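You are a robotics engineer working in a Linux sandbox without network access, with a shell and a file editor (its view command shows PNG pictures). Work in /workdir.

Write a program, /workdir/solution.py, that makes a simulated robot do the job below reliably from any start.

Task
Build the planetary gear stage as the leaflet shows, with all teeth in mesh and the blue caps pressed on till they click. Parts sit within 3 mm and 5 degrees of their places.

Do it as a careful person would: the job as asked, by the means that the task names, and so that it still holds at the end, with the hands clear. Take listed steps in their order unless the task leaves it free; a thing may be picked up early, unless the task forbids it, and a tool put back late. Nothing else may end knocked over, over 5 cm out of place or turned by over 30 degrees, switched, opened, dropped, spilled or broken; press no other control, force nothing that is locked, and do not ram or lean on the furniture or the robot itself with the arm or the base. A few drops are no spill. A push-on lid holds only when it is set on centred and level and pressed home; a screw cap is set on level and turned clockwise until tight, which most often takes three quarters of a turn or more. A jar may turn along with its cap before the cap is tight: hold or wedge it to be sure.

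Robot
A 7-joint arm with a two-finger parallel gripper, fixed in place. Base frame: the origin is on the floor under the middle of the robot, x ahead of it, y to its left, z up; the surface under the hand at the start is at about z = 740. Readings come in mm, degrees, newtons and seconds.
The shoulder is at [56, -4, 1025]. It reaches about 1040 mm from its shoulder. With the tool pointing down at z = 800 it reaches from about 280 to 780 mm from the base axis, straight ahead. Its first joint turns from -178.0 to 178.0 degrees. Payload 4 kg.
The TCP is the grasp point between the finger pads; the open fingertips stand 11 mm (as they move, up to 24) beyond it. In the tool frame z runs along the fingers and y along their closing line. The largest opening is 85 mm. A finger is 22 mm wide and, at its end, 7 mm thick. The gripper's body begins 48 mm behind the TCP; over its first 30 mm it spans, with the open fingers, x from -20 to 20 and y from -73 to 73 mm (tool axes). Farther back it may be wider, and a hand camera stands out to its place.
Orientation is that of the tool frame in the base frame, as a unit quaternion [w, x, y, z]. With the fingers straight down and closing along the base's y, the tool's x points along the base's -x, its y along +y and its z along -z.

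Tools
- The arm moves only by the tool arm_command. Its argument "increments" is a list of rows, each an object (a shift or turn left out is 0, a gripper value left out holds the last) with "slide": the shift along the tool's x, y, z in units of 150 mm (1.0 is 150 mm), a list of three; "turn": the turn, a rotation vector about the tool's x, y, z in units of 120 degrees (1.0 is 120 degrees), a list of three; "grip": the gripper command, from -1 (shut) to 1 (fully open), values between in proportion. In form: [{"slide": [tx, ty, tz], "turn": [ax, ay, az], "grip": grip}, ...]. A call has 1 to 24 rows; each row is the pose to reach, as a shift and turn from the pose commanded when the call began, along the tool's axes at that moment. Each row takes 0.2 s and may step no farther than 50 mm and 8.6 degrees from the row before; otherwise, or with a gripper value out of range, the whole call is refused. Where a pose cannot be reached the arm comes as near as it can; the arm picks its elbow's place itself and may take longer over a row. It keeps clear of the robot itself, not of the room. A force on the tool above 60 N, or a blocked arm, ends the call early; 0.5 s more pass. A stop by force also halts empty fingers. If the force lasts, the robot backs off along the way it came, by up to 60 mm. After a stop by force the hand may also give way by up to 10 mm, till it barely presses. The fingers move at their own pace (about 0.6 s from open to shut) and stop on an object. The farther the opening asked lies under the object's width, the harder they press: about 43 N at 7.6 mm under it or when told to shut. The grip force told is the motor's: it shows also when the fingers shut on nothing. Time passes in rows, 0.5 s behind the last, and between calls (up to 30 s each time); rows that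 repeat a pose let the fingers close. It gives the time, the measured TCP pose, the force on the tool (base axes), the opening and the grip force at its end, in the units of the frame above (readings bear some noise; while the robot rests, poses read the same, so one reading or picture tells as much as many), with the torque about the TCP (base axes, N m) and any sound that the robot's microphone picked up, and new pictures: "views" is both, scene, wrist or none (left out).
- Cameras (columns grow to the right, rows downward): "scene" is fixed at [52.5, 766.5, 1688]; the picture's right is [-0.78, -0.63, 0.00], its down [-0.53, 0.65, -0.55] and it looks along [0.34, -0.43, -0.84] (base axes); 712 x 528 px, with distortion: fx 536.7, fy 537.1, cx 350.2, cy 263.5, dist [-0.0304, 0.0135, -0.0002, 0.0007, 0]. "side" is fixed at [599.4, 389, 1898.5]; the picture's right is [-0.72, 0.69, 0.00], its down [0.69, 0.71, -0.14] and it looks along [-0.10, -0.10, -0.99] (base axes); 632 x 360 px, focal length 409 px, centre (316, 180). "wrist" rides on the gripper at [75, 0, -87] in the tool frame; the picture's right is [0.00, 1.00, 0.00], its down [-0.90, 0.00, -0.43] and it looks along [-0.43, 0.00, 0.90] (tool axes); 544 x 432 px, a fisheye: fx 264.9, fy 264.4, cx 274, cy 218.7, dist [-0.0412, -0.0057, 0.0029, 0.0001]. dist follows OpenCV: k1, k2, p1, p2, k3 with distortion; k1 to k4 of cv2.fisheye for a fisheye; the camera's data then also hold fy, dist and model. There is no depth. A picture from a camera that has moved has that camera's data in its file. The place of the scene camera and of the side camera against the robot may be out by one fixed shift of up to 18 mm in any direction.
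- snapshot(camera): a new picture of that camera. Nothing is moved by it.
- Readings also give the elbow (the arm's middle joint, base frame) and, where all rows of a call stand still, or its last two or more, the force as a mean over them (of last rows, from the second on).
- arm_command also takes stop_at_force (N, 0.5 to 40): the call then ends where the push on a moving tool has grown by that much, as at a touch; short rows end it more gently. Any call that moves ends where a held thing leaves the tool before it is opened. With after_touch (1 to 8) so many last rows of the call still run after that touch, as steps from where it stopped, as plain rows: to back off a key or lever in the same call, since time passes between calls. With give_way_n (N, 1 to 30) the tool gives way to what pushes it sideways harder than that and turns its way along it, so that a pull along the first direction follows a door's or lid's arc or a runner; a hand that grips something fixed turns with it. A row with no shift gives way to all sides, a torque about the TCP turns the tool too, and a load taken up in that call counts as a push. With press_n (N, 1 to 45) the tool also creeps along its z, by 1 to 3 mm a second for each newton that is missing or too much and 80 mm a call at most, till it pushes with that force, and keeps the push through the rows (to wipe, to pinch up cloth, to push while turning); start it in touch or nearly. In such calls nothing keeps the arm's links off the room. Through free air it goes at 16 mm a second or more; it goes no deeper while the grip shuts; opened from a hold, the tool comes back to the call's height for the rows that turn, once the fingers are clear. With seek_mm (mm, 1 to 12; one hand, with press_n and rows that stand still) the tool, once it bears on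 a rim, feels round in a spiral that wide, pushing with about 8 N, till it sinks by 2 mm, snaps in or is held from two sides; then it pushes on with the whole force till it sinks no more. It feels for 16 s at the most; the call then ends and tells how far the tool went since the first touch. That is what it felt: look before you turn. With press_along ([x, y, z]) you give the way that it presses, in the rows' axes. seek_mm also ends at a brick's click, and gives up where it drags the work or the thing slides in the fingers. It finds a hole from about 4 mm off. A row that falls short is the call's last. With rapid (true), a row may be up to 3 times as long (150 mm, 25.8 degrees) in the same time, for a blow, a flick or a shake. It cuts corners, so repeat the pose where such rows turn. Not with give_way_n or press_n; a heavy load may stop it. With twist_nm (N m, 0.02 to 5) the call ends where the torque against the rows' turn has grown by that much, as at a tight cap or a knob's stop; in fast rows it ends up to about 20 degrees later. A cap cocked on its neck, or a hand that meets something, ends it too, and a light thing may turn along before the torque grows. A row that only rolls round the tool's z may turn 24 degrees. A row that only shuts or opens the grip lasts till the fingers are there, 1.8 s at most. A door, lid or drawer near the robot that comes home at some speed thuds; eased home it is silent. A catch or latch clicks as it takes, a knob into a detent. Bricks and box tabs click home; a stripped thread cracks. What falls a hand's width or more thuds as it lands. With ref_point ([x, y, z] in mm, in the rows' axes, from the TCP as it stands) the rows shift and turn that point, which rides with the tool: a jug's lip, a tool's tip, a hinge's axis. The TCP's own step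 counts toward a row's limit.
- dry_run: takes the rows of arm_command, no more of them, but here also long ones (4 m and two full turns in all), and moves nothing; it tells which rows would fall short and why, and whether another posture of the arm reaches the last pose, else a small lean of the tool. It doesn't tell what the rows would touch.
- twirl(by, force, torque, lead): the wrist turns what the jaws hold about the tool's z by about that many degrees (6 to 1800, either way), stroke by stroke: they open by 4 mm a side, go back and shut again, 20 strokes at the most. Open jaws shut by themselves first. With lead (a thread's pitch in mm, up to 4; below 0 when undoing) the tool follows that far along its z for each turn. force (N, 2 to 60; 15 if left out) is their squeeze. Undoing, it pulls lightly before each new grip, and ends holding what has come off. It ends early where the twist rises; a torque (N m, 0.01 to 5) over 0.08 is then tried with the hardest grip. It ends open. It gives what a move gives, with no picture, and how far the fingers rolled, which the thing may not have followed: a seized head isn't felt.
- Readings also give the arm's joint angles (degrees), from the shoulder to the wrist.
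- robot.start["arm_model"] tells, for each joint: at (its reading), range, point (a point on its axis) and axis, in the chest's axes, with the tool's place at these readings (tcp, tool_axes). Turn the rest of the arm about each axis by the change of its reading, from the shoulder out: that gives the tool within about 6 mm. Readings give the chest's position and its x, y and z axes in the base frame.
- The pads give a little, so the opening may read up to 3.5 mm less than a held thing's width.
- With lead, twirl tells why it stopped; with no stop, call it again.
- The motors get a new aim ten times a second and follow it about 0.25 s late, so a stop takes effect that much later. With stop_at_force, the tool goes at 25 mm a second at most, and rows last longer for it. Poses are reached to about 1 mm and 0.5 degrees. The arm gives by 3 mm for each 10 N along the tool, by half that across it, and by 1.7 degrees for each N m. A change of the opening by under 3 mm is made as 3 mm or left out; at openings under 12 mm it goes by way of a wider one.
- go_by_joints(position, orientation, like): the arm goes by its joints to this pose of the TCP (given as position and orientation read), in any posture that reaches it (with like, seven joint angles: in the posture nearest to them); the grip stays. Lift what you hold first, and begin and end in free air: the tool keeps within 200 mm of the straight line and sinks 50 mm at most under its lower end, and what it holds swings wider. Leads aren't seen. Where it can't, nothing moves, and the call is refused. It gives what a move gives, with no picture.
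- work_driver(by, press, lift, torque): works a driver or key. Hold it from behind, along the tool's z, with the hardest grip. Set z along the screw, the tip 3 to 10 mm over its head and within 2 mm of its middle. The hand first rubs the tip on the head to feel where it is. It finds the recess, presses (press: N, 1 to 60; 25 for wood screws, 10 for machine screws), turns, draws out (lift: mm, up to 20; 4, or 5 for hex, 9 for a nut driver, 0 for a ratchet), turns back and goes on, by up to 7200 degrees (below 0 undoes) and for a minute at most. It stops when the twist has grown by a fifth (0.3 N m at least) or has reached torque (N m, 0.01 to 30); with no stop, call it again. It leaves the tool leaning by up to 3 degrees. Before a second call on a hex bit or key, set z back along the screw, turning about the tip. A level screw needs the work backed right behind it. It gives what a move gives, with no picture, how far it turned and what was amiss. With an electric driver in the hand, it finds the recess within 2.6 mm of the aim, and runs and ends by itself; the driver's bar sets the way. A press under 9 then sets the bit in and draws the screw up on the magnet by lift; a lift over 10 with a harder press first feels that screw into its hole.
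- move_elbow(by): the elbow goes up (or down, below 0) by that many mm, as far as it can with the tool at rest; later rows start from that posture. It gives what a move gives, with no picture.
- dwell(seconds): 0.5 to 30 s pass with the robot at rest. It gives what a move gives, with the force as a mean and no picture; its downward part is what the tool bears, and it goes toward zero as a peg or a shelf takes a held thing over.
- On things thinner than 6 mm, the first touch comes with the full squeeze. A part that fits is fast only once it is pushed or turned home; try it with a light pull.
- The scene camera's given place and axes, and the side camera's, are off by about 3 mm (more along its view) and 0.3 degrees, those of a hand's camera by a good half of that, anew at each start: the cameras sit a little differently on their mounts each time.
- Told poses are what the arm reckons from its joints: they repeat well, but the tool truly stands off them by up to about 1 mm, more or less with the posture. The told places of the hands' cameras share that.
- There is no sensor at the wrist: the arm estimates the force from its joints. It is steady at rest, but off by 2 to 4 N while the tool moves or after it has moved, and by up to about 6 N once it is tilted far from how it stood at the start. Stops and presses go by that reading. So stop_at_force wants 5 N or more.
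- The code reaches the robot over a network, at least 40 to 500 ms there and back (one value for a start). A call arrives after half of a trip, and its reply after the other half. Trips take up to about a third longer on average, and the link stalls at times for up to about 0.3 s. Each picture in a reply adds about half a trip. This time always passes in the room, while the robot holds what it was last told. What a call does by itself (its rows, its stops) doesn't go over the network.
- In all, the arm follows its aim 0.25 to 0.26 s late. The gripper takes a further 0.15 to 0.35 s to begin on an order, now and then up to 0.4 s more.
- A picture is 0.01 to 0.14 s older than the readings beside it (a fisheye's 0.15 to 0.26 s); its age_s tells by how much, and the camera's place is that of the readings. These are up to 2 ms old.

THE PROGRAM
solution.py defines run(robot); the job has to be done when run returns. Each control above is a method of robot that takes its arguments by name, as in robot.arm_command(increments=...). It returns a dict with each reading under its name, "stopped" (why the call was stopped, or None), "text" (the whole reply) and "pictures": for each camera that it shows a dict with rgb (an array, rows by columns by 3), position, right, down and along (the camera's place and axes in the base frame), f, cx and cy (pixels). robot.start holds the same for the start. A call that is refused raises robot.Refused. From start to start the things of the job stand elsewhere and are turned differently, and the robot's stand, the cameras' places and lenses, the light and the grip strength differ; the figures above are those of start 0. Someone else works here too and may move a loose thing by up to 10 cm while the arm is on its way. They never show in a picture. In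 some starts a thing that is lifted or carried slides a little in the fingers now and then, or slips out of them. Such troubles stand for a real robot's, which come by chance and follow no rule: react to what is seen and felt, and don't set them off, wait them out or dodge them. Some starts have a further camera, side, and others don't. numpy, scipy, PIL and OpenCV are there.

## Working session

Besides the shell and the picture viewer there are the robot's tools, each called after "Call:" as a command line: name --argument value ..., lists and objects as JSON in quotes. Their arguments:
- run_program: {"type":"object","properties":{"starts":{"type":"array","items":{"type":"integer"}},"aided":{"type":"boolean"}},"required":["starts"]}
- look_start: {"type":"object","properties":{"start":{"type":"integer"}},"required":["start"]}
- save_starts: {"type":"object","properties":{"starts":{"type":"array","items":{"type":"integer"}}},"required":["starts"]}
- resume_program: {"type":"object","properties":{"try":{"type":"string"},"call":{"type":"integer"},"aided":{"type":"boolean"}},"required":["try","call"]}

Start 0 reads:
clock: 0.0
position: [460.0, 13.3, 1037.1]
orientation: [0.001, 0.0, 1.0, 0.0]
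force: [0.0, 0.0, 0.0]
wrist_torque: [0.0, 0.0, 0.0]
gripper_width: 85.1
gripper_force: 0.1
joint angles: [-46.3, 47.2, -97.7, 91.1, 46.9, 94.9, 130.1]
elbow: [261.0, -229.0, 1314.9]
chest position: [-0.0, -0.1, 1025.0]
chest axes: [[1.0, 0.0, 0.0], [0.0, 1.0, 0.0], [0.0, 0.0, 1.0]]
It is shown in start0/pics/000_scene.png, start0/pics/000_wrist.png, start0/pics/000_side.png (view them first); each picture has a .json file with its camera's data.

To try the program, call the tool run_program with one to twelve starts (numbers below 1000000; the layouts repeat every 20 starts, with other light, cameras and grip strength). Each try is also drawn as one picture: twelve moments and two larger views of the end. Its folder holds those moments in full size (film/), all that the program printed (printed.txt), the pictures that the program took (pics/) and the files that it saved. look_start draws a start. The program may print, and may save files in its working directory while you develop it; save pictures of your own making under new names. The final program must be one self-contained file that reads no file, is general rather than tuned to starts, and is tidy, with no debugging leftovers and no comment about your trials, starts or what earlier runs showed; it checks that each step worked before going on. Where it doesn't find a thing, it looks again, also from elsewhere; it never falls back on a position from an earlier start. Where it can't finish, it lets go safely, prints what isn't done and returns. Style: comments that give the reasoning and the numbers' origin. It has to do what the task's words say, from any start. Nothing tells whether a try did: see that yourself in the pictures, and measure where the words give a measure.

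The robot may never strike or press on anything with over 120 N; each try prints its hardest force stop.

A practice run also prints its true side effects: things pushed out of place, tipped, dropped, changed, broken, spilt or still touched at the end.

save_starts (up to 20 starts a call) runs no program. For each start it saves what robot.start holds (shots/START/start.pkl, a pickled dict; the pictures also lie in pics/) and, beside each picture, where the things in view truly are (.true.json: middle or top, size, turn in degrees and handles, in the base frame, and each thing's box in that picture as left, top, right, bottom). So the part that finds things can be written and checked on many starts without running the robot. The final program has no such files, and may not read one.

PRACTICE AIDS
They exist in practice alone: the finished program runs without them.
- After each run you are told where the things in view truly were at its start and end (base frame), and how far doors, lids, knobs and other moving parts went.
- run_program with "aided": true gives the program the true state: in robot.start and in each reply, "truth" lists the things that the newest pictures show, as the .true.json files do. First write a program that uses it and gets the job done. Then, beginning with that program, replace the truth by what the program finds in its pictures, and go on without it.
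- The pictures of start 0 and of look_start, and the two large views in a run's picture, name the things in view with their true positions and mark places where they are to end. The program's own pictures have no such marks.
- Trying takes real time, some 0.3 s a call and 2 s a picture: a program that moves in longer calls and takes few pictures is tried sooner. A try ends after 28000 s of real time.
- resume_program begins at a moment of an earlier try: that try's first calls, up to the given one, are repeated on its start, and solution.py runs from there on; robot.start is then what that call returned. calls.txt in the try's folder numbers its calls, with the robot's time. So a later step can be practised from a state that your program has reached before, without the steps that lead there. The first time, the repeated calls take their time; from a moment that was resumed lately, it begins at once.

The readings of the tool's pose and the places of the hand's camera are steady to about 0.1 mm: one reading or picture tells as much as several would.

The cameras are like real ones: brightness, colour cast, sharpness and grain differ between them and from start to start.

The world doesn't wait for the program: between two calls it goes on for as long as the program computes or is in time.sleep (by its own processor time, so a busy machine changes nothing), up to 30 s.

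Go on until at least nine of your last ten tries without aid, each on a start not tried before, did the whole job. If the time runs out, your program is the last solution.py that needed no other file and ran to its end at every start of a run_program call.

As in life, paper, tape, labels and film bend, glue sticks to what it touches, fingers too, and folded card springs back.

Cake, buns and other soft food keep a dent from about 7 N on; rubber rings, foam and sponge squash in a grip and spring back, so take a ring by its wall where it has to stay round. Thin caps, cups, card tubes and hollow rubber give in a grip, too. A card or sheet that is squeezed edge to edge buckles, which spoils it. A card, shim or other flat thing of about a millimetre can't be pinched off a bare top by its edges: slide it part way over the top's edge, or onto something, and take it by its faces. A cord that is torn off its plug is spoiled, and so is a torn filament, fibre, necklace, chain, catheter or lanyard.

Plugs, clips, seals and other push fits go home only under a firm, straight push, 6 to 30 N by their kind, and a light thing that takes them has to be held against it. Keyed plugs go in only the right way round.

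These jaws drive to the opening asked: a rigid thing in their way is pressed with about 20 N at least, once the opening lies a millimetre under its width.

```bash
cd /workdir; ls -laR . | head -50; cat start0/pics/*.json; nproc; free -g; python3 -c "import cv2, numpy, scipy; print(cv2.__version__, numpy.__version__, scipy.__version__)"; python3 --version
```

```text
.:
total 16
drwxr-xr-x  4 agent agent 4096 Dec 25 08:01 .
drwxr-xr-x 22 root  root  4096 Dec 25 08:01 ..
drwxr-xr-x  2 agent agent 4096 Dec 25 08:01 pics
drwxr-xr-x  3 agent agent 4096 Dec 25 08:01 start0

./pics:
total 8
drwxr-xr-x 2 agent agent 4096 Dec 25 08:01 .
drwxr-xr-x 4 agent agent 4096 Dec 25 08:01 ..

./start0:
total 12
drwxr-xr-x 3 agent agent 4096 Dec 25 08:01 .
drwxr-xr-x 4 agent agent 4096 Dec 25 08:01 ..
drwxr-xr-x 2 agent agent 4096 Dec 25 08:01 pics

./start0/pics:
total 1316
drwxr-xr-x 2 agent agent   4096 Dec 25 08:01 .
drwxr-xr-x 3 agent agent   4096 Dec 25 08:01 ..
-rw-r--r-- 1 agent agent    274 Jan  1  1970 000_scene.json
-rw-r--r-- 1 agent agent 580908 Jan  1  1970 000_scene.png
-rw-r--r-- 1 agent agent    196 Jan  1  1970 000_side.json
-rw-r--r-- 1 agent agent 398664 Jan  1  1970 000_side.png
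-rw-r--r-- 1 agent agent    268 Jan  1  1970 000_wrist.json
-rw-r--r-- 1 agent agent 342386 Jan  1  1970 000_wrist.png
{"position": [52.5, 766.5, 1688.0], "right": [-0.7781, -0.6282, 0.0], "down": [-0.525, 0.6503, -0.5491], "along": [0.3449, -0.4272, -0.8358], "f": 536.7, "cx": 350.2, "cy": 263.5, "fy": 537.1, "dist": [-0.0304, 0.0135, -0.0002, 0.0007, 0], "model": "radial", "age_s": 0.043}{"position": [599.4, 389.0, 1898.5], "right": [-0.7194, 0.6946, 0.0], "down": [0.6881, 0.7126, -0.1369], "along": [-0.0951, -0.0985, -0.9906], "f": 409.0, "cx": 316.0, "cy": 180.0, "age_s": 0.042}{"position": [385.8, 13.8, 1124.4], "right": [-0.0, 1.0, -0.0007], "down": [0.9019, 0.0004, 0.4319], "along": [0.4319, -0.0006, -0.9019], "f": 264.9, "cx": 274.0, "cy": 218.7, "fy": 264.4, "dist": [-0.0412, -0.0057, 0.0029, 0.0001], "model": "fisheye", "age_s": 0.184}2
               total        used        free      shared  buff/cache   available
Mem:               3           0           3           0           0           3
Swap:              0           0           0
4.12.0 2.3.5 1.16.1
Python 3.13.15
```

View /workdir/start0/pics/000_scene.png

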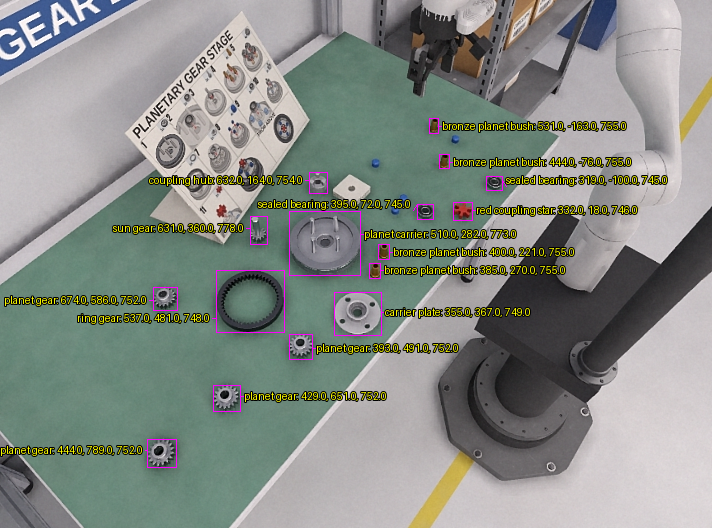

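View /workdir/start0/pics/000_wrist.png

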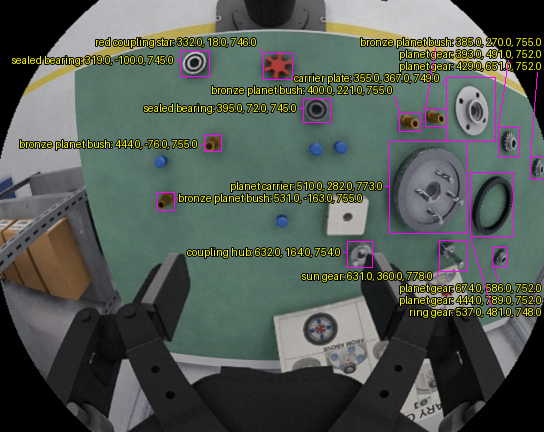

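View /workdir/start0/pics/000_side.png

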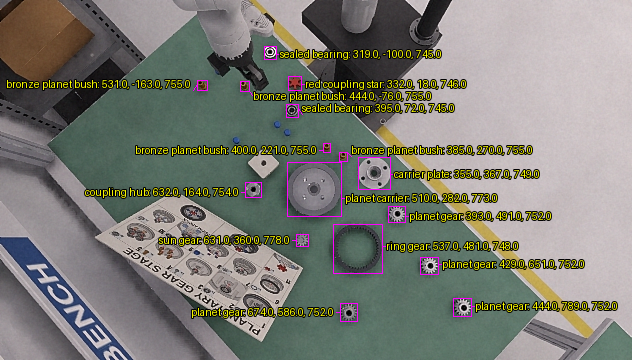

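Call:
save_starts --starts '[0,1,2,3,4,5,6,7,8,9,10,11,12,13,14,15,16,17,18,19]'

```text
shots/0: start.pkl, pics/000_scene.true.json, pics/000_wrist.true.json, pics/000_side.true.json
shots/1: start.pkl, pics/000_scene.true.json, pics/000_wrist.true.json, pics/000_side.true.json
shots/2: start.pkl, pics/000_scene.true.json, pics/000_wrist.true.json, pics/000_side.true.json
shots/3: start.pkl, pics/000_scene.true.json, pics/000_wrist.true.json, pics/000_side.true.json
shots/4: start.pkl, pics/000_scene.true.json, pics/000_wrist.true.json, pics/000_side.true.json
shots/5: start.pkl, pics/000_scene.true.json, pics/000_wrist.true.json, pics/000_side.true.json
shots/6: start.pkl, pics/000_scene.true.json, pics/000_wrist.true.json, pics/000_side.true.json
shots/7: start.pkl, pics/000_scene.true.json, pics/000_wrist.true.json, pics/000_side.true.json
shots/8: start.pkl, pics/000_scene.true.json, pics/000_wrist.true.json, pics/000_side.true.json
shots/9: start.pkl, pics/000_scene.true.json, pics/000_wrist.true.json, pics/000_side.true.json
shots/10: start.pkl, pics/000_scene.true.json, pics/000_wrist.true.json, pics/000_side.true.json
shots/11: start.pkl, pics/000_scene.true.json, pics/000_wrist.true.json, pics/000_side.true.json
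shots/12: start.pkl, pics/000_scene.true.json, pics/000_wrist.true.json, pics/000_side.true.json
shots/13: start.pkl, pics/000_scene.true.json, pics/000_wrist.true.json, pics/000_side.true.json
shots/14: start.pkl, pics/000_scene.true.json, pics/000_wrist.true.json, pics/000_side.true.json
shots/15: start.pkl, pics/000_scene.true.json, pics/000_wrist.true.json, pics/000_side.true.json
shots/16: start.pkl, pics/000_scene.true.json, pics/000_wrist.true.json, pics/000_side.true.json
shots/17: start.pkl, pics/000_scene.true.json, pics/000_wrist.true.json, pics/000_side.true.json
shots/18: start.pkl, pics/000_scene.true.json, pics/000_wrist.true.json, pics/000_side.true.json
shots/19: start.pkl, pics/000_scene.true.json, pics/000_wrist.true.json, pics/000_side.true.json
```

```bash
cd /workdir; ls -R shots | head -40; cat shots/0/pics/*scene.true.json
```

```text
shots:
0
1
10
11
12
13
14
15
16
17
18
19
2
3
4
5
6
7
8
9

shots/0:
pics
start.pkl

shots/0/pics:
000_scene.json
000_scene.png
000_scene.true.json
000_side.json
000_side.png
000_side.true.json
000_wrist.json
000_wrist.png
000_wrist.true.json

shots/1:
pics
start.pkl
{"time_s": 0.0, "things": [{"name": "planet carrier", "centre": [510.0, 282.0, 773.0], "size": [150.0, 150.0, 66.0], "yaw": -91.0, "tilt": 0, "foot_top_z": [740.0, 806.0], "box": [289, 211, 360, 275]}, {"name": "sealed bearing", "centre": [395.0, 72.0, 745.0], "size": [35.0, 35.0, 11.0], "yaw": -26.0, "tilt": 0, "foot_top_z": [740.0, 751.0], "box": [417, 204, 433, 219]}, {"name": "sealed bearing", "centre": [319.0, -100.0, 745.0], "size": [35.0, 35.0, 11.0], "yaw": 21.0, "tilt": 0, "foot_top_z": [740.0, 751.0], "box": [486, 176, 502, 190]}, {"name": "sun gear", "centre": [631.0, 360.0, 778.0], "size": [34.0, 34.0, 75.0], "yaw": -118.0, "tilt": 0, "foot_top_z":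 [740.0, 815.0], "box": [250, 216, 267, 244]}, {"name": "bronze planet bush", "centre": [531.0, -163.0, 755.0], "size": [22.0, 22.0, 31.0], "yaw": 169.0, "tilt": 0, "foot_top_z": [740.0, 771.0], "box": [429, 118, 438, 133]}, {"name": "planet gear", "centre": [429.0, 651.0, 752.0], "size": [44.0, 44.0, 24.0], "yaw": -130.0, "tilt": 0, "foot_top_z": [740.0, 764.0], "box": [213, 385, 240, 411]}, {"name": "bronze planet bush", "centre": [444.0, -76.0, 755.0], "size": [22.0, 22.0, 31.0], "yaw": 174.0, "tilt": 0, "foot_top_z": [740.0, 771.0], "box": [439, 154, 449, 168]}, {"name": "planet gear", "centre": [393.0, 491.0, 752.0], "size": [44.0, 44.0, 24.0], "yaw": 35.0, "tilt": 0, "foot_top_z": [740.0, 764.0], "box": [289, 334, 312, 359]}, {"name": "bronze planet bush", "centre": [400.0, 221.0, 755.0], "size": [22.0, 22.0, 31.0], "yaw": 124.0, "tilt": 0, "foot_top_z": [740.0, 771.0], "box": [378, 244, 389, 259]}, {"name": "planet gear", "centre": [674.0, 586.0, 752.0], "size": [44.0, 44.0, 24.0], "yaw": 125.0, "tilt": 0, "foot_top_z": [740.0, 764.0], "box": [153, 287, 177, 310]}, {"name": "bronze planet bush", "centre": [385.0, 270.0, 755.0], "size": [22.0, 22.0, 31.0], "yaw": 151.0, "tilt": 0, "foot_top_z": [740.0, 771.0], "box": [369, 263, 380, 278]}, {"name": "planet gear", "centre": [444.0, 789.0, 752.0], "size": [44.0, 44.0, 24.0], "yaw": -64.0, "tilt": 0, "foot_top_z": [740.0, 764.0], "box": [147, 439, 176, 467]}, {"name": "ring gear", "centre": [537.0, 481.0, 748.0], "size": [132.0, 131.0, 16.0], "yaw": -73.0, "tilt": 0, "foot_top_z": [740.0, 756.0], "box": [216, 270, 284, 332]}, {"name": "carrier plate", "centre": [355.0, 367.0, 749.0], "size": [92.0, 92.0, 18.0], "yaw": -18.0, "tilt": 0, "foot_top_z": [740.0, 758.0], "box": [334, 292, 381, 335]}, {"name": "coupling hub",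 "centre": [632.0, 164.0, 754.0], "size": [40.0, 40.0, 29.0], "yaw": -168.0, "tilt": 0, "foot_top_z": [740.0, 769.0], "box": [309, 172, 327, 193]}, {"name": "red coupling star", "centre": [332.0, 18.0, 746.0], "size": [37.0, 40.0, 13.0], "yaw": -100.0, "tilt": 0, "foot_top_z": [740.0, 753.0], "box": [453, 202, 472, 220]}]}
```

```bash
cd /workdir; python3 -c "
import pickle, json
s=pickle.load(open('shots/0/start.pkl','rb'))
for k,v in s.items():
    if k=='pictures':
        for c,p in v.items(): print(c,{a:(b.shape if hasattr(b,'shape') else b) for a,b in p.items()})
    else: print(k,v)
for i in range(20):
    s=pickle.load(open(f'shots/{i}/start.pkl','rb'))
    print(i,s['position'],s['orientation'],s['joint_angles'] if 'joint_angles' in s else None,[(c,p['rgb'].shape,p['f'],p['position']) for c,p in s['pictures'].items()])
"

```

```text
stopped None
text clock: 0.0
position: [460.0, 13.3, 1037.1]
orientation: [0.001, 0.0, 1.0, 0.0]
force: [0.0, 0.0, 0.0]
wrist_torque: [0.0, 0.0, 0.0]
gripper_width: 85.1
gripper_force: 0.1
joint angles: [-46.3, 47.2, -97.7, 91.1, 46.9, 94.9, 130.1]
elbow: [261.0, -229.0, 1314.9]
chest position: [-0.0, -0.1, 1025.0]
chest axes: [[1.0, 0.0, 0.0], [0.0, 1.0, 0.0], [0.0, 0.0, 1.0]]
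clock 0.0
position [460.0, 13.3, 1037.1]
orientation [0.001, 0.0, 1.0, 0.0]
force [0.0, 0.0, 0.0]
wrist_torque [0.0, 0.0, 0.0]
gripper_width 85.1
gripper_force 0.1
joint angles [-46.3, 47.2, -97.7, 91.1, 46.9, 94.9, 130.1]
elbow [261.0, -229.0, 1314.9]
chest position [-0.0, -0.1, 1025.0]
chest axes [[1.0, 0.0, 0.0], [0.0, 1.0, 0.0], [0.0, 0.0, 1.0]]
scene {'position': (3,), 'right': (3,), 'down': (3,), 'along': (3,), 'f': 536.7, 'cx': 350.2, 'cy': 263.5, 'fy': 537.1, 'dist': (5,), 'model': 'radial', 'age_s': 0.043, 'rgb': (528, 712, 3)}
wrist {'position': (3,), 'right': (3,), 'down': (3,), 'along': (3,), 'f': 264.9, 'cx': 274.0, 'cy': 218.7, 'fy': 264.4, 'dist': (4,), 'model': 'fisheye', 'age_s': 0.184, 'rgb': (432, 544, 3)}
side {'position': (3,), 'right': (3,), 'down': (3,), 'along': (3,), 'f': 409.0, 'cx': 316.0, 'cy': 180.0, 'age_s': 0.042, 'rgb': (360, 632, 3)}
arm_model {'at': [-46.28, 47.2, -97.74, 91.14, 46.93, 94.85, 130.13], 'range': [[-175.0, 175.0], [-126.0, 126.0], [-175.0, 175.0], [2.0, 145.0], [-175.0, 175.0], [-117.0, 117.0], [-175.0, 175.0]], 'point': [[60.0, 0.0, -128.4], [56.1, -3.7, 0.0], [158.2, -119.7, 142.9], [261.3, -228.7, 290.5], [391.7, -67.5, 312.9], [459.6, 13.2, 322.0], [459.7, 13.3, 154.5]], 'axis': [[0.0, 0.0, 1.0], [0.7227, 0.6912, 0.0], [-0.5071, 0.5303, -0.6794], [-0.5626, 0.3935, 0.7271], [-0.6427, -0.7614, -0.0853], [-0.7641, 0.6451, -0.0012], [-0.0014, 0.0003, 1.0]], 'slides': [False, False, False, False, False, False, False], 'tcp': [459.9, 13.3, 12.5], 'tool_axes': [[-1.0, 0.0009, -0.0014], [0.0009, 1.0, -0.0003], [0.0014, -0.0003, -1.0]]}
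0 [460.0, 13.3, 1037.1] [0.001, 0.0, 1.0, 0.0] None [('scene', (528, 712, 3), 536.7, array([  52.5,  766.5, 1688. ])), ('wrist', (432, 544, 3), 264.9, array([ 385.8,   13.8, 1124.4])), ('side', (360, 632, 3), 409.0, array([ 599.4,  389. , 1898.5]))]
1 [350.2, 277.2, 1087.4] [0.001, 0.001, 1.0, 0.001] None [('scene', (528, 712, 3), 608.6, array([ 537.4, -388.3, 1588.7])), ('wrist', (432, 544, 3), 264.9, array([ 276. ,  276.1, 1174.6])), ('side', (360, 632, 3), 494.5, array([ 431.5, -116. , 2156.8]))]
2 [482.7, 36.9, 1001.9] [0.001, 0.001, 1.0, 0.0] None [('scene', (528, 712, 3), 681.7, array([-702.1,  554.7, 1706.8])), ('wrist', (432, 544, 3), 264.9, array([ 408.6,   37. , 1089.1])), ('side', (360, 632, 3), 494.5, array([ 483.8,  421.8, 1895.4]))]
3 [481.6, 21.6, 1028.1] [0.0, -0.001, 1.0, 0.0] None [('scene', (528, 712, 3), 523.9, array([-370.7,  487.4, 1518.1])), ('wrist', (432, 544, 3), 264.9, array([ 405.7,   22.4, 1115.8])), ('side', (360, 632, 3), 331.0, array([ 582.2,  178.1, 1899.6]))]
4 [454.2, 72.2, 1091.5] [0.0, 0.0, 1.0, 0.0] None [('scene', (528, 712, 3), 629.3, array([-363.7,  315.5, 1425.2])), ('wrist', (432, 544, 3), 264.9, array([ 378.1,   71.6, 1178.9])), ('side', (360, 632, 3), 494.5, array([ 130.1,  160.9, 1793.1]))]
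5 [400.0, -227.0, 1093.6] [0.0, 0.001, 1.0, 0.0] None [('scene', (528, 712, 3), 596.4, array([  67.1,  611.3, 1714.8])), ('wrist', (432, 544, 3), 264.9, array([ 324.8, -228.5, 1181.2])), ('side', (360, 632, 3), 494.5, array([ 298. ,  -14.1, 1863.5]))]
6 [459.7, 17.8, 1054.4] [0.0, 0.001, 1.0, 0.001] None [('scene', (528, 712, 3), 514.8, array([ 551.4,  -41.7, 1667. ])), ('wrist', (432, 544, 3), 264.9, array([ 383.3,   17.3, 1141.6])), ('side', (360, 632, 3), 392.4, array([ 128.3,  336.1, 1860.8]))]
7 [453.2, -77.8, 1067.0] [0.0, 0.0, 1.0, 0.0] None [('scene', (528, 712, 3), 532.0, array([ 771.5, -421.4, 1352.5])), ('wrist', (432, 544, 3), 264.9, array([ 379.4,  -77.2, 1154.3])), ('side', (360, 632, 3), 438.5, array([ 215.9,  170.5, 1789.5]))]
8 [465.2, -85.6, 1082.1] [0.0, 0.0, 1.0, 0.0] None [('scene', (528, 712, 3), 684.1, array([-415.3,  378.8, 1840.3])), ('wrist', (432, 544, 3), 264.9, array([ 390.6,  -84.6, 1169.5])), ('side', (360, 632, 3), 494.5, array([ 191.9,  117.3, 1780.1]))]
9 [154.9, 414.7, 1036.2] [0.0, 0.0, 1.0, 0.0] None [('scene', (528, 712, 3), 623.5, array([ 403.4, -538.8, 1382. ])), ('wrist', (432, 544, 3), 264.9, array([  78.9,  413.7, 1123.8])), ('side', (360, 632, 3), 443.1, array([ 345.5,  103.4, 1850.8]))]
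10 [351.1, 253.0, 1062.7] [0.0, 0.0, 1.0, 0.0] None [('scene', (528, 712, 3), 514.0, array([ 358.6, -328. , 1613.2])), ('wrist', (432, 544, 3), 264.9, array([ 276.2,  254. , 1149.9])), ('side', (360, 632, 3), 374.6, array([ -58.7,  404.4, 1859.9]))]
11 [520.4, 157.1, 997.9] [0.0, 0.0, 1.0, 0.0] None [('scene', (528, 712, 3), 669.4, array([-278.6,  464.5, 1545.9])), ('wrist', (432, 544, 3), 264.9, array([ 446.3,  158.3, 1085.3])), ('side', (360, 632, 3), 465.3, array([ 230.3,  337.9, 1859.6]))]
12 [435.1, -148.4, 1075.0] [0.0, 0.0, 1.0, 0.0] None [('scene', (528, 712, 3), 529.8, array([ 807.6, -386.3, 1583.2])), ('wrist', (432, 544, 3), 264.9, array([ 360.5, -148. , 1162.4])), ('side', (360, 632, 3), 443.8, array([ 327.5,  112.4, 1873.9]))]
13 [201.2, 413.5, 1053.7] [0.0, 0.0, 1.0, 0.0] None [('scene', (528, 712, 3), 604.9, array([ 350.8, -390.2, 1541.5])), ('wrist', (432, 544, 3), 264.9, array([ 125.3,  413.9, 1141.2])), ('side', (360, 632, 3), 363.4, array([ 277.4,  244.9, 1865.6]))]
14 [182.6, 422.1, 984.0] [0.0, 0.0, 1.0, 0.0] None [('scene', (528, 712, 3), 571.1, array([ 496.9, -488.9, 1608.5])), ('wrist', (432, 544, 3), 264.9, array([ 106. ,  422.3, 1071.5])), ('side', (360, 632, 3), 494.5, array([ 202.9,  114.1, 1840.7]))]
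15 [324.1, 326.6, 1008.8] [0.0, 0.0, 1.0, 0.001] None [('scene', (528, 712, 3), 539.1, array([ -40. , -368.4, 1577.7])), ('wrist', (432, 544, 3), 264.9, array([ 248.3,  327.7, 1096.1])), ('side', (360, 632, 3), 408.3, array([ 218.7,  382.3, 1846.2]))]
16 [459.2, 195.2, 997.0] [0.001, 0.0, 1.0, 0.0] None [('scene', (528, 712, 3), 509.7, array([ 892.3, -564.3, 1371.7])), ('wrist', (432, 544, 3), 264.9, array([ 383.7,  196.3, 1084.2])), ('side', (360, 632, 3), 379.1, array([ 427. , -215.2, 1753.1]))]
17 [459.7, -4.1, 1090.9] [0.0, 0.0, 1.0, 0.0] None [('scene', (528, 712, 3), 637.2, array([-291.6,  337. , 1621.5])), ('wrist', (432, 544, 3), 264.9, array([ 384.7,   -5.2, 1178.2])), ('side', (360, 632, 3), 328.7, array([ 380. ,   43.1, 1894.1]))]
18 [321.2, 328.4, 1049.3] [0.0, -0.001, 1.0, -0.001] None [('scene', (528, 712, 3), 595.1, array([ 119.4, -202.8, 1672. ])), ('wrist', (432, 544, 3), 264.9, array([ 246.6,  329. , 1136.6])), ('side', (360, 632, 3), 381.0, array([ 355.1,  455.4, 1781. ]))]
19 [485.0, 47.0, 1060.3] [-0.002, 0.0, 1.0, 0.0] None [('scene', (528, 712, 3), 482.1, array([ 807.4, -279.2, 1628.1])), ('wrist', (432, 544, 3), 264.9, array([ 409. ,   46.8, 1147.6])), ('side', (360, 632, 3), 484.4, array([ 154.1,  228.6, 1856.2]))]
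```

```bash
cd /workdir; python3 -c "
import json
for i in range(20):
    print('---',i)
    T={}
    for c in ['scene','side','wrist']:
        for t in json.load(open(f'shots/{i}/pics/000_{c}.true.json'))['things']:
            T.setdefault((t['name'],tuple(t['centre'])),[t,''])[1]+=c[:2]+' '
    print('; '.join(f\"{k[0].split()[-1] if 'gear' not in k[0] else k[0].split()[0]} {int(k[1][0])},{int(k[1][1])}\" for k,v in sorted(T.items())), T[list(T)[0]][0]['foot_top_z'],len(T))
"

```

```text
--- 0
bush 385,270; bush 400,221; bush 444,-76; bush 531,-163; plate 355,367; hub 632,164; carrier 510,282; planet 393,491; planet 429,651; planet 444,789; planet 674,586; star 332,18; ring 537,481; bearing 319,-100; bearing 395,72; sun 631,360 [740.0, 806.0] 16
--- 1
bush 507,200; bush 606,231; bush 640,-1; bush 640,343; plate 364,287; hub 859,-4; carrier 510,369; planet 141,543; planet 216,503; planet 257,345; planet 289,690; star 855,150; ring 377,548; bearing 526,94; bearing 668,382; sun 428,185 [740.0, 806.0] 16
--- 2
bush 347,284; bush 393,236; bush 594,404; bush 730,80; plate 129,455; hub 496,182; carrier 399,454; planet -43,672; planet 8,527; planet 133,660; planet 241,789; star 499,64; ring 270,633; bearing 226,345; bearing 560,142; sun 293,307 [740.0, 806.0] 16
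--- 3
bush 312,212; bush 497,187; bush 663,-8; bush 834,274; plate 212,367; hub 550,389; carrier 437,329; planet 49,601; planet 144,742; planet 272,286; planet 410,507; star 745,-67; ring 183,554; bearing 289,478; bearing 662,324; sun 662,237 [740.0, 806.0] 16
--- 4
bush 576,435; bush 600,197; bush 646,209; bush 669,-44; plate 244,443; hub 753,310; carrier 443,370; planet 69,552; planet 99,648; planet 139,502; planet 203,616; star 660,393; ring 350,567; bearing 286,329; bearing 351,260; sun 748,137 [740.0, 806.0] 16
--- 5
bush 455,-160; bush 480,-113; bush 523,-212; bush 571,56; plate 445,344; hub 586,-288; carrier 606,206; planet 485,601; planet 507,513; planet 548,708; planet 589,590; star 583,-49; ring 595,381; bearing 397,157; bearing 471,120; sun 723,-146 [740.0, 806.0] 16
--- 6
bush 251,353; bush 327,372; bush 409,204; bush 714,427; plate 114,591; hub 317,294; carrier 350,504; planet -102,757; planet 35,697; planet 69,778; planet 197,418; star 452,314; ring 227,711; bearing 441,597; bearing 544,186; sun 614,436 [740.0, 806.0] 16
--- 7
bush 469,231; bush 656,103; bush 698,155; bush 860,183; plate 330,438; hub 575,129; carrier 602,421; planet 155,574; planet 200,643; planet 401,725; planet 473,349; star 809,308; ring 464,573; bearing 379,292; bearing 728,-3; sun 723,101 [740.0, 806.0] 16
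--- 8
bush 499,167; bush 650,-32; bush 716,350; bush 839,139; plate 197,393; hub 549,465; carrier 430,376; planet 115,470; planet 137,557; planet 204,633; planet 224,501; star 816,80; ring 327,567; bearing 307,328; bearing 606,89; sun 376,217 [740.0, 806.0] 16
--- 9
bush 542,169; bush 579,428; bush 615,286; bush 629,170; plate 137,539; hub 696,137; carrier 438,269; planet 235,393; planet 286,478; planet 314,586; planet 555,490; star 777,-14; ring 427,536; bearing 519,405; bearing 886,104; sun 711,320 [740.0, 806.0] 16
--- 10
bush 410,94; bush 417,190; bush 517,47; bush 654,360; plate 125,421; hub 271,325; carrier 372,473; planet -74,737; planet 19,528; planet 119,771; planet 253,821; star 604,65; ring 231,619; bearing 210,357; bearing 557,-40; sun 427,256 [740.0, 806.0] 16
--- 11
bush 381,234; bush 595,191; bush 749,81; bush 840,64; plate 269,334; hub 564,473; carrier 488,307; planet 218,707; planet 251,493; planet 319,597; planet 333,429; star 727,180; ring 414,518; bearing 433,178; bearing 609,378; sun 527,109 [740.0, 806.0] 16
--- 12
bush 410,159; bush 475,161; bush 701,74; bush 760,83; plate 277,372; hub 361,294; carrier 503,375; planet 122,487; planet 214,503; planet 249,563; planet 440,731; star 546,170; ring 400,549; bearing 575,531; bearing 878,35; sun 636,177 [740.0, 806.0] 16
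--- 13
bush 279,330; bush 431,256; bush 442,338; bush 876,309; plate 356,385; hub 737,296; carrier 519,453; planet 102,524; planet 165,721; planet 246,645; planet 336,723; star 619,-15; ring 368,566; bearing 338,278; bearing 601,67; sun 630,130 [740.0, 806.0] 16
--- 14
bush 483,200; bush 547,21; bush 552,102; bush 647,43; plate 280,385; hub 517,146; carrier 529,330; planet 157,346; planet 222,466; planet 282,598; planet 322,536; star 740,-148; ring 403,457; bearing 391,219; bearing 705,97; sun 817,-79 [740.0, 806.0] 16
--- 15
bush 438,-316; bush 469,2; bush 670,-196; bush 773,-131; plate 430,312; hub 410,135; carrier 580,163; planet 372,420; planet 417,212; planet 511,540; planet 684,606; star 528,15; ring 609,402; bearing 377,-185; bearing 466,-113; sun 591,-163 [740.0, 806.0] 16
--- 16
bush 414,107; bush 536,42; bush 572,-61; bush 744,-96; plate 342,241; hub 651,-92; carrier 597,220; planet 265,314; planet 273,434; planet 348,477; planet 470,156; star 880,-52; ring 437,363; bearing 462,39; bearing 743,9; sun 498,91 [740.0, 806.0] 16
--- 17
bush 624,19; bush 630,394; bush 673,-78; bush 753,398; plate 272,687; hub 585,107; carrier 468,338; planet 139,585; planet 154,710; planet 239,429; planet 241,553; star 569,237; ring 375,518; bearing 277,342; bearing 518,94; sun 398,216 [740.0, 806.0] 16
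--- 18
bush 432,139; bush 505,-63; bush 605,-236; bush 752,-87; plate 453,390; hub 739,31; carrier 610,115; planet 456,275; planet 492,147; planet 495,579; planet 688,480; star 656,-176; ring 640,303; bearing 452,39; bearing 531,-11; sun 750,-146 [740.0, 806.0] 16
--- 19
bush 509,124; bush 629,170; bush 766,310; bush 825,3; plate 272,343; hub 726,58; carrier 506,360; planet 82,606; planet 197,573; planet 354,400; planet 399,738; star 875,47; ring 420,552; bearing 436,216; bearing 607,6; sun 550,164 [740.0, 806.0] 16
```

```bash
cd /workdir; mkdir -p v; python3 -c "
import cv2, numpy as np
for k in range(0,20,4):
    ims=[cv2.imread(f'shots/{i}/pics/000_scene.png') for i in range(k,k+4)]
    cv2.imwrite(f'v/sc{k}.png',np.vstack([np.hstack(ims[:2]),np.hstack(ims[2:])]))
"

```

```text
(no output)
```

View /workdir/v/sc0.png

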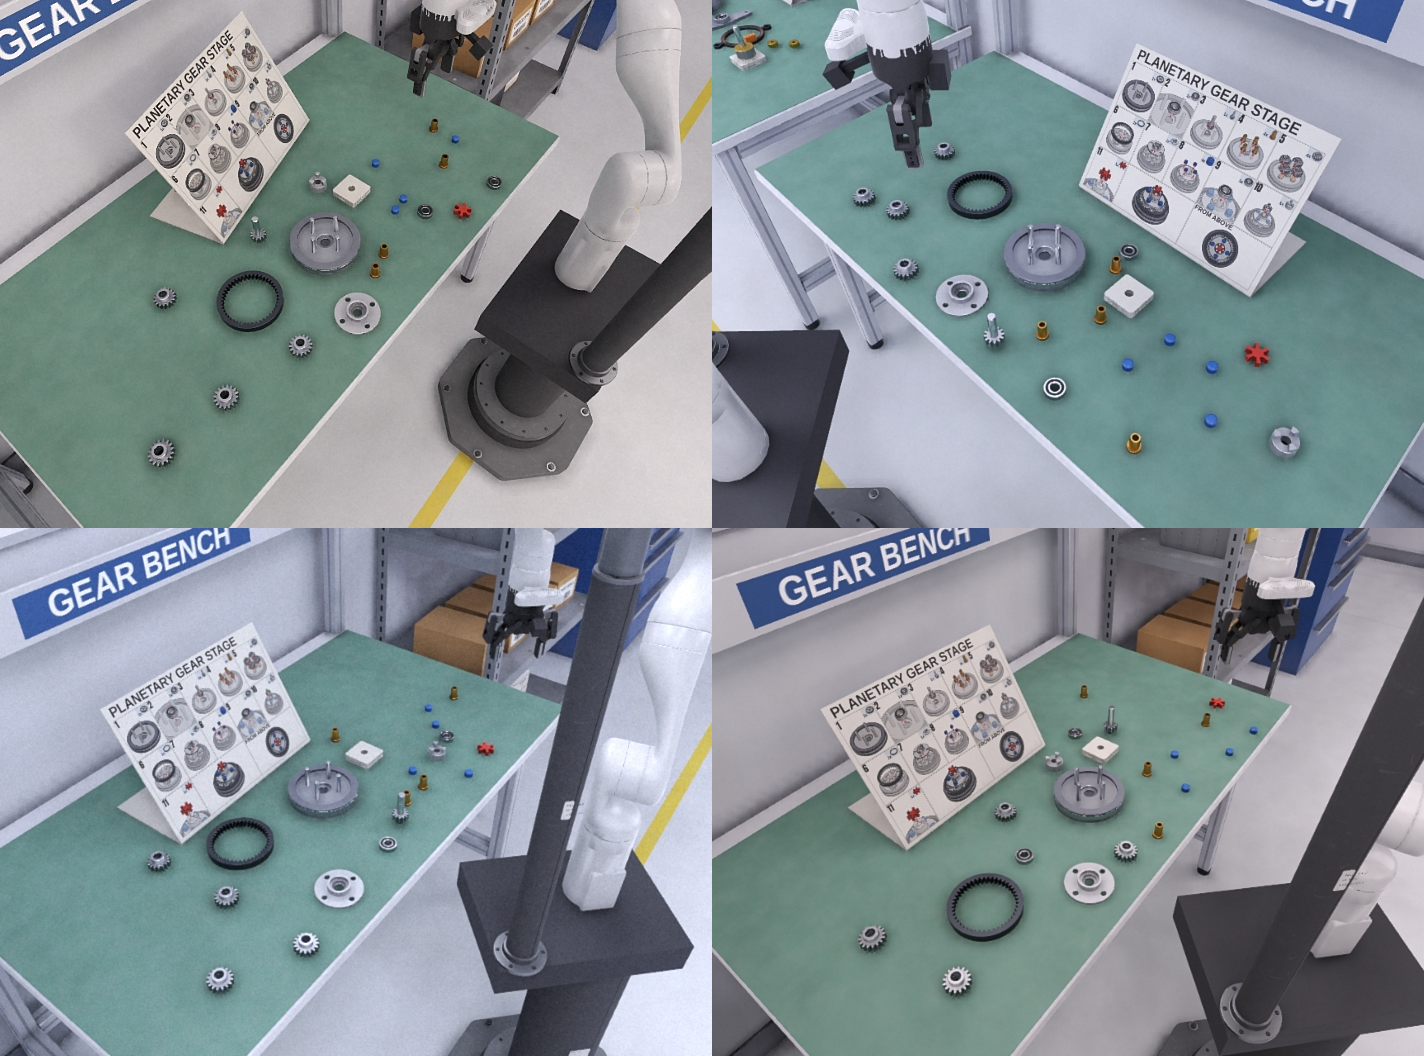

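View /workdir/v/sc4.png

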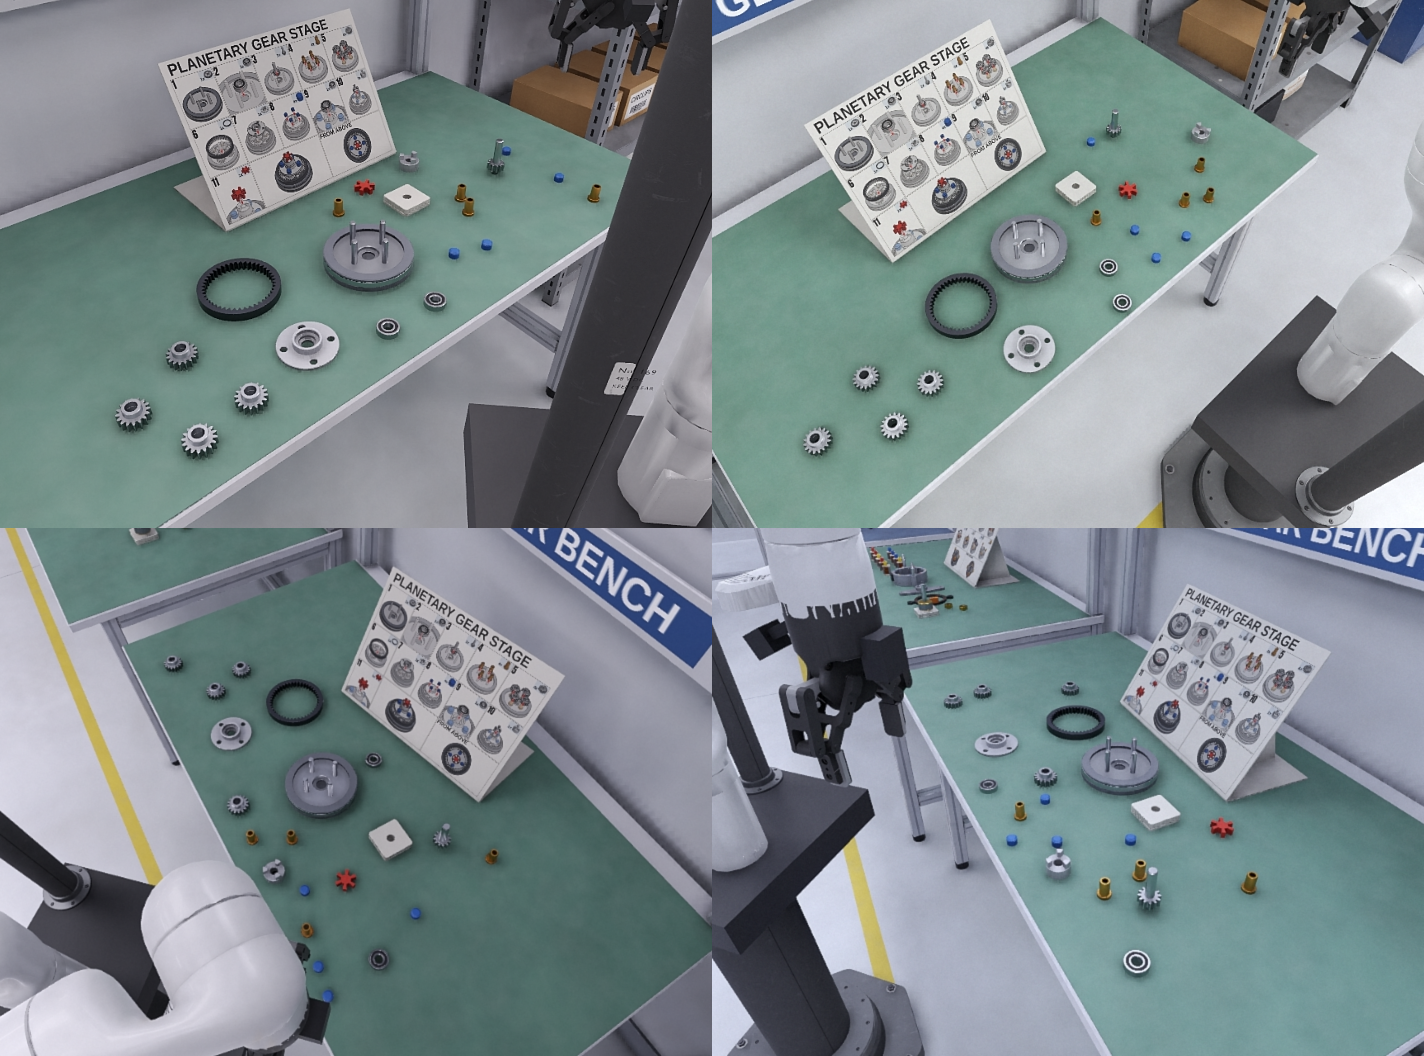

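```bash
cd /workdir; cat > geo.py <<'EOF'
import numpy as np, cv2, json, pickle
from scipy.spatial.transform import Rotation as Rot

class Cam:
    def __init__(s, p):
        s.p=np.array(p['position'],float)
        R=np.array([p['right'],p['down'],p['along']],float)
        u,_,vt=np.linalg.svd(R); s.R=u@vt
        s.fx=p['f']; s.fy=p.get('fy',p['f']); s.cx=p['cx']; s.cy=p['cy']
        s.dist=np.array(p.get('dist',[0]*5),float); s.fish=p.get('model')=='fisheye'
        s.rgb=p.get('rgb')
    def project(s,X):
        X=np.asarray(X,float); c=(X-s.p)@s.R.T
        if s.fish:
            r=np.hypot(c[...,0],c[...,1]); th=np.arctan2(r,c[...,2]); t2=th*th; k=s.dist
            d=th*(1+t2*(k[0]+t2*(k[1]+t2*(k[2]+t2*k[3]))))/np.maximum(r,1e-9)
            x=c[...,0]*d; y=c[...,1]*d
        else:
            a=c[...,0]/c[...,2]; b=c[...,1]/c[...,2]; r2=a*a+b*b; k1,k2,p1,p2,k3=s.dist
            g=1+r2*(k1+r2*(k2+r2*k3))
            x=a*g+2*p1*a*b+p2*(r2+2*a*a); y=b*g+p1*(r2+2*b*b)+2*p2*a*b
        return np.stack([s.fx*x+s.cx,s.fy*y+s.cy],-1)
    def ray(s,uv):
        uv=np.asarray(uv,float); x=(uv[...,0]-s.cx)/s.fx; y=(uv[...,1]-s.cy)/s.fy
        if s.fish:
            d=np.hypot(x,y); th=d.copy(); k=s.dist
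            for _ in range(12):
                t2=th*th; th=d/(1+t2*(k[0]+t2*(k[1]+t2*(k[2]+t2*k[3]))))
            q=np.sin(th)/np.maximum(d,1e-9); c=np.stack([x*q,y*q,np.cos(th)],-1)
        else:
            a,b=x.copy(),y.copy(); k1,k2,p1,p2,k3=s.dist
            for _ in range(8):
                r2=a*a+b*b; g=1+r2*(k1+r2*(k2+r2*k3))
                a,b=(x-2*p1*a*b-p2*(r2+2*a*a))/g,(y-p1*(r2+2*b*b)-2*p2*a*b)/g
            c=np.stack([a,b,np.ones_like(a)],-1); c/=np.linalg.norm(c,axis=-1,keepdims=True)
        return c@s.R
    def at(s,uv,z):
        d=s.ray(uv); return s.p+d*((z-s.p[2])/d[...,2])[...,None]
def load(path):
    p=json.load(open(path+'.json')); p['rgb']=cv2.imread(path+'.png')[...,::-1].copy(); return Cam(p)
def tri(cams,uvs):
    A=np.zeros((3,3)); b=np.zeros(3)
    for c,uv in zip(cams,uvs):
        d=c.ray(np.array(uv,float)); M=np.eye(3)-np.outer(d,d); A+=M; b+=M@c.p
    return np.linalg.solve(A,b)
EOF
python3 -c "
from geo import *
a=load('shots/0/pics/000_scene'); b=load('shots/0/pics/000_side')
for u,v in [((125,132),(255,345)),((243,12),(95,237)),((222,242),(296,280)),((307,118),(158,197))]:
    print(tri([a,b],[u,v]))
print(a.at(np.array([351.,187]),760))
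for u in [(376,163),(455,139),(404,199),(395,210)]: print(a.at(np.array(u,float),745))
"

```

```text
[ 843.7466747   456.39197172 1002.54052036]
[ 940.41222152   53.62834296 1006.47034507]
[713.01755772 423.06114    730.62645085]
[849.46174561 -23.59509108 698.45051725]
[565.27374116 128.48578729 760.        ]
[574.62967396  21.27722422 745.        ]
[ 471.45642524 -167.15570607  745.        ]
[456.70364186  70.29151479 745.        ]
[453.64763097 109.16461283 745.        ]
```

```bash
cd /workdir; cat > arm0.py <<'EOF'

def rot_of(q):
    return Rot.from_quat([q[1], q[2], q[3], q[0]]).as_matrix()
def quat_of(R):
    x,y,z,w=Rot.from_matrix(R).as_quat(); return [float(w),float(x),float(y),float(z)]
def down(yaw):
    return Rot.from_euler('z',yaw,degrees=True).as_matrix()@np.diag([-1.,1,-1])
CAM_P=np.array([75.,0,-87]); CAM_A=np.radians(25.6)
class Arm:
    def __init__(s,robot):
        s.robot=robot; s.take(robot.start)
    def take(s,r):
        s.r=r; s.p=np.array(r['position'],float); s.R=rot_of(r['orientation']); return r
    def move(s,p,R=None,step=45.,hold=0,grip=None,**kw):
        R=s.R if R is None else R; p=np.array(p,float)
        while True:
            d=s.R.T@(p-s.p); w=Rot.from_matrix(s.R.T@R).as_rotvec(degrees=True)
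            n=max(1,int(np.ceil(max(np.linalg.norm(d)/step,np.linalg.norm(w)/8.))))
            m=min(n,24-hold)
            rows=[{'slide':list(d*(i+1)/n/150),'turn':list(w*(i+1)/n/120)} for i in range(m)]
            rows+=[dict(rows[-1]) for _ in range(hold)]
            if grip is not None:
                for q in rows: q['grip']=grip
            k=dict(kw)
            if m<n: k.pop('views',None)
            r=s.take(s.robot.arm_command(increments=rows,**k))
            if m==n or r['stopped']: return r
    def look(s,target,dirn,dist,**kw):
        a=np.array(dirn,float); a/=np.linalg.norm(a)
        right=np.cross(a,[0,0,1.]); right/=np.linalg.norm(right); right=-right
        dn=np.cross(a,right)
        C=np.array([right,dn,a]).T
        T=np.array([[0,1,0],[-np.cos(CAM_A),0,-np.sin(CAM_A)],[-np.sin(CAM_A),0,np.cos(CAM_A)]]).T
        R=C@T.T
        return s.move(np.array(target)-a*dist-R@CAM_P,R,hold=2,**kw)
EOF
cat > t1.py <<'EOF'
def run(robot):
    import os; print(os.getcwd(), os.listdir('.'))
    a=Arm(robot)
    n=np.array([0.86,0.21,-0.46])
    TL,TR,BL,BR=map(np.array,[(844,456,1002),(940,54,1006),(713,423,740),(810,20,740)])
    def P(u,v): return (TL*(1-u)+TR*u)*(1-v)+(BL*(1-u)+BR*u)*v
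    r=a.look(P(.5,.5),n,330,views='both'); print(r['text'])
    for v in (0.25,0.52,0.8):
        for u in ((0.1,0.3,0.5,0.7,0.9) if v!=0.52 else (0.9,0.7,0.5,0.3,0.1)):
            r=a.look(P(u,v+0.03),n+[0,0,-0.1],165,views='wrist'); print(r['stopped'],r['position'],r['clock'])
EOF
cat geo.py arm0.py t1.py > solution.py
```

```text
(no output)
```

Call:
run_program --starts '[0]' --aided true

```text
start 0: the program ran to its end; ended at 31 s after 16 calls; force stops 0; side effects: none; picture: runs/002_start0/film.png
truly, at the start (base frame, mm): planet carrier middle [510.0, 282.0, 773.0], turned -91.0 degrees; sealed bearing middle [395.0, 72.0, 745.0], turned -26.0 degrees; sealed bearing middle [319.0, -100.0, 745.0], turned 21.0 degrees; sun gear middle [631.0, 360.0, 778.0], turned -118.0 degrees; bronze planet bush middle [531.0, -163.0, 755.0], turned 169.0 degrees; planet gear middle [429.0, 651.0, 752.0], turned -130.0 degrees; bronze planet bush middle [444.0, -76.0, 755.0], turned 174.0 degrees; planet gear middle [393.0, 491.0, 752.0], turned 35.0 degrees; bronze planet bush middle [400.0, 221.0, 755.0], turned 124.0 degrees; planet gear middle [674.0, 586.0, 752.0], turned 125.0 degrees; bronze planet bush middle [385.0, 270.0, 755.0], turned 151.0 degrees; planet gear middle [444.0, 789.0, 752.0], turned -64.0 degrees; ring gear middle [537.0, 481.0, 748.0], turned -73.0 degrees; carrier plate middle [355.0, 367.0, 749.0], turned -18.0 degrees; coupling hub middle [632.0, 164.0, 754.0], turned -168.0 degrees; red coupling star middle [332.0, 18.0, 746.0], turned -100.0 degrees
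truly, at the end (base frame, mm): planet carrier middle [510.0, 282.0, 773.0], turned -91.0 degrees; sealed bearing middle [395.0, 72.0, 745.0], turned -26.0 degrees; sealed bearing middle [319.0, -100.0, 745.0], turned 21.0 degrees; sun gear middle [631.0, 360.0, 778.0], turned -118.0 degrees; bronze planet bush middle [531.0, -163.0, 755.0], turned 169.0 degrees; planet gear middle [429.0, 651.0, 752.0], turned -130.0 degrees; bronze planet bush middle [444.0, -76.0, 755.0], turned 174.0 degrees; planet gear middle [393.0, 491.0, 752.0], turned 35.0 degrees; bronze planet bush middle [400.0, 221.0, 755.0], turned 124.0 degrees; planet gear middle [674.0, 586.0, 752.0], turned 125.0 degrees; bronze planet bush middle [385.0, 270.0, 755.0], turned 151.0 degrees; planet gear middle [444.0, 789.0, 752.0], turned -64.0 degrees; ring gear middle [537.0, 481.0, 748.0], turned -73.0 degrees; carrier plate middle [355.0, 367.0, 749.0], turned -18.0 degrees; coupling hub middle [632.0, 164.0, 754.0], turned -168.0 degrees; red coupling star middle [332.0, 18.0, 746.0], turned -100.0 degrees
/workdir/runs/002_start0 ['.link', 'solution.py', 'printed.txt', 'pics']
clock: 2.3
position: [650.8, 195.5, 999.9]
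orientation: [0.314, -0.112, 0.942, 0.038]
force: [-1.5, 1.1, 1.2]
mean force: [-0.77, 1.42, 1.06]
wrist_torque: [-0.03, 0.15, -0.19]
gripper_width: 85.1
gripper_force: 0.2
joint angles: [-23.1, 51.8, -83.7, 96.0, 85.6, 62.1, 114.9]
elbow: [356.0, -137.9, 1290.0]
joints allow a turn about the tool's z of: [360.0, -60.0]
chest position: [-0.0, -0.1, 1025.0]
chest axes: [[1.0, 0.0, 0.0], [0.0, 1.0, 0.0], [0.0, 0.0, 1.0]]
None [788.1, 398.8, 982.6] 5.2
None [807.7, 319.3, 984.4] 7.0
None [826.6, 238.5, 984.2] 8.8
None [845.9, 158.2, 985.4] 10.7
None [865.0, 77.7, 984.8] 12.5
None [829.7, 68.7, 914.4] 14.3
None [810.8, 149.6, 913.7] 16.1
None [791.2, 229.5, 913.0] 18.0
None [771.9, 309.7, 913.1] 19.9
None [753.6, 390.6, 911.9] 21.7
None [715.3, 381.2, 838.9] 23.5
None [736.4, 300.9, 839.3] 25.3
None [754.8, 219.6, 838.8] 27.1
None [774.0, 140.4, 839.2] 28.8
None [794.5, 58.7, 839.8] 30.7
```

```bash
cd /workdir; ls runs/002_start0 runs/002_start0/pics | head -80; cat runs/002_start0/calls.txt | cut -c1-200 | head
```

```text
runs/002_start0:
calls.txt
film
film.png
pics
printed.txt
solution.py

runs/002_start0/pics:
000_scene.json
000_scene.png
000_side.json
000_side.png
000_wrist.json
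000_wrist.png
001_scene.json
001_scene.png
001_wrist.json
001_wrist.png
002_wrist.json
002_wrist.png
003_wrist.json
003_wrist.png
004_wrist.json
004_wrist.png
006_wrist.json
006_wrist.png
007_wrist.json
007_wrist.png
008_wrist.json
008_wrist.png
010_wrist.json
010_wrist.png
011_wrist.json
011_wrist.png
012_wrist.json
012_wrist.png
014_wrist.json
014_wrist.png
015_wrist.json
015_wrist.png
016_wrist.json
016_wrist.png
018_wrist.json
018_wrist.png
019_wrist.json
019_wrist.png
020_wrist.json
020_wrist.png
1 2.3 s arm_command
2 5.2 s arm_command
3 7.0 s arm_command
4 8.8 s arm_command
5 10.7 s arm_command
6 12.5 s arm_command
7 14.3 s arm_command
8 16.1 s arm_command
9 18.0 s arm_command
10 19.9 s arm_command
```

```bash
cd /workdir; python3 -c "
import cv2, numpy as np, glob
f=sorted(glob.glob('runs/002_start0/pics/*_wrist.png'))[1:]
cv2.imwrite('v/a.png',cv2.resize(cv2.imread(f[0]),None,fx=2.5,fy=2.5,interpolation=cv2.INTER_CUBIC))
ims=[cv2.resize(cv2.imread(x)[90:300,160:390],None,fx=2.6,fy=2.6,interpolation=cv2.INTER_CUBIC) for x in f[1:]]
ims[5:10]=ims[5:10][::-1]
cv2.imwrite('v/b.png',np.vstack([np.hstack(ims[0:3]),np.hstack(ims[3:6])]))
cv2.imwrite('v/c.png',np.vstack([np.hstack(ims[6:9]),np.hstack(ims[9:12])]))
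cv2.imwrite('v/d.png',np.hstack(ims[12:15]))
"
```

```text
(no output)
```

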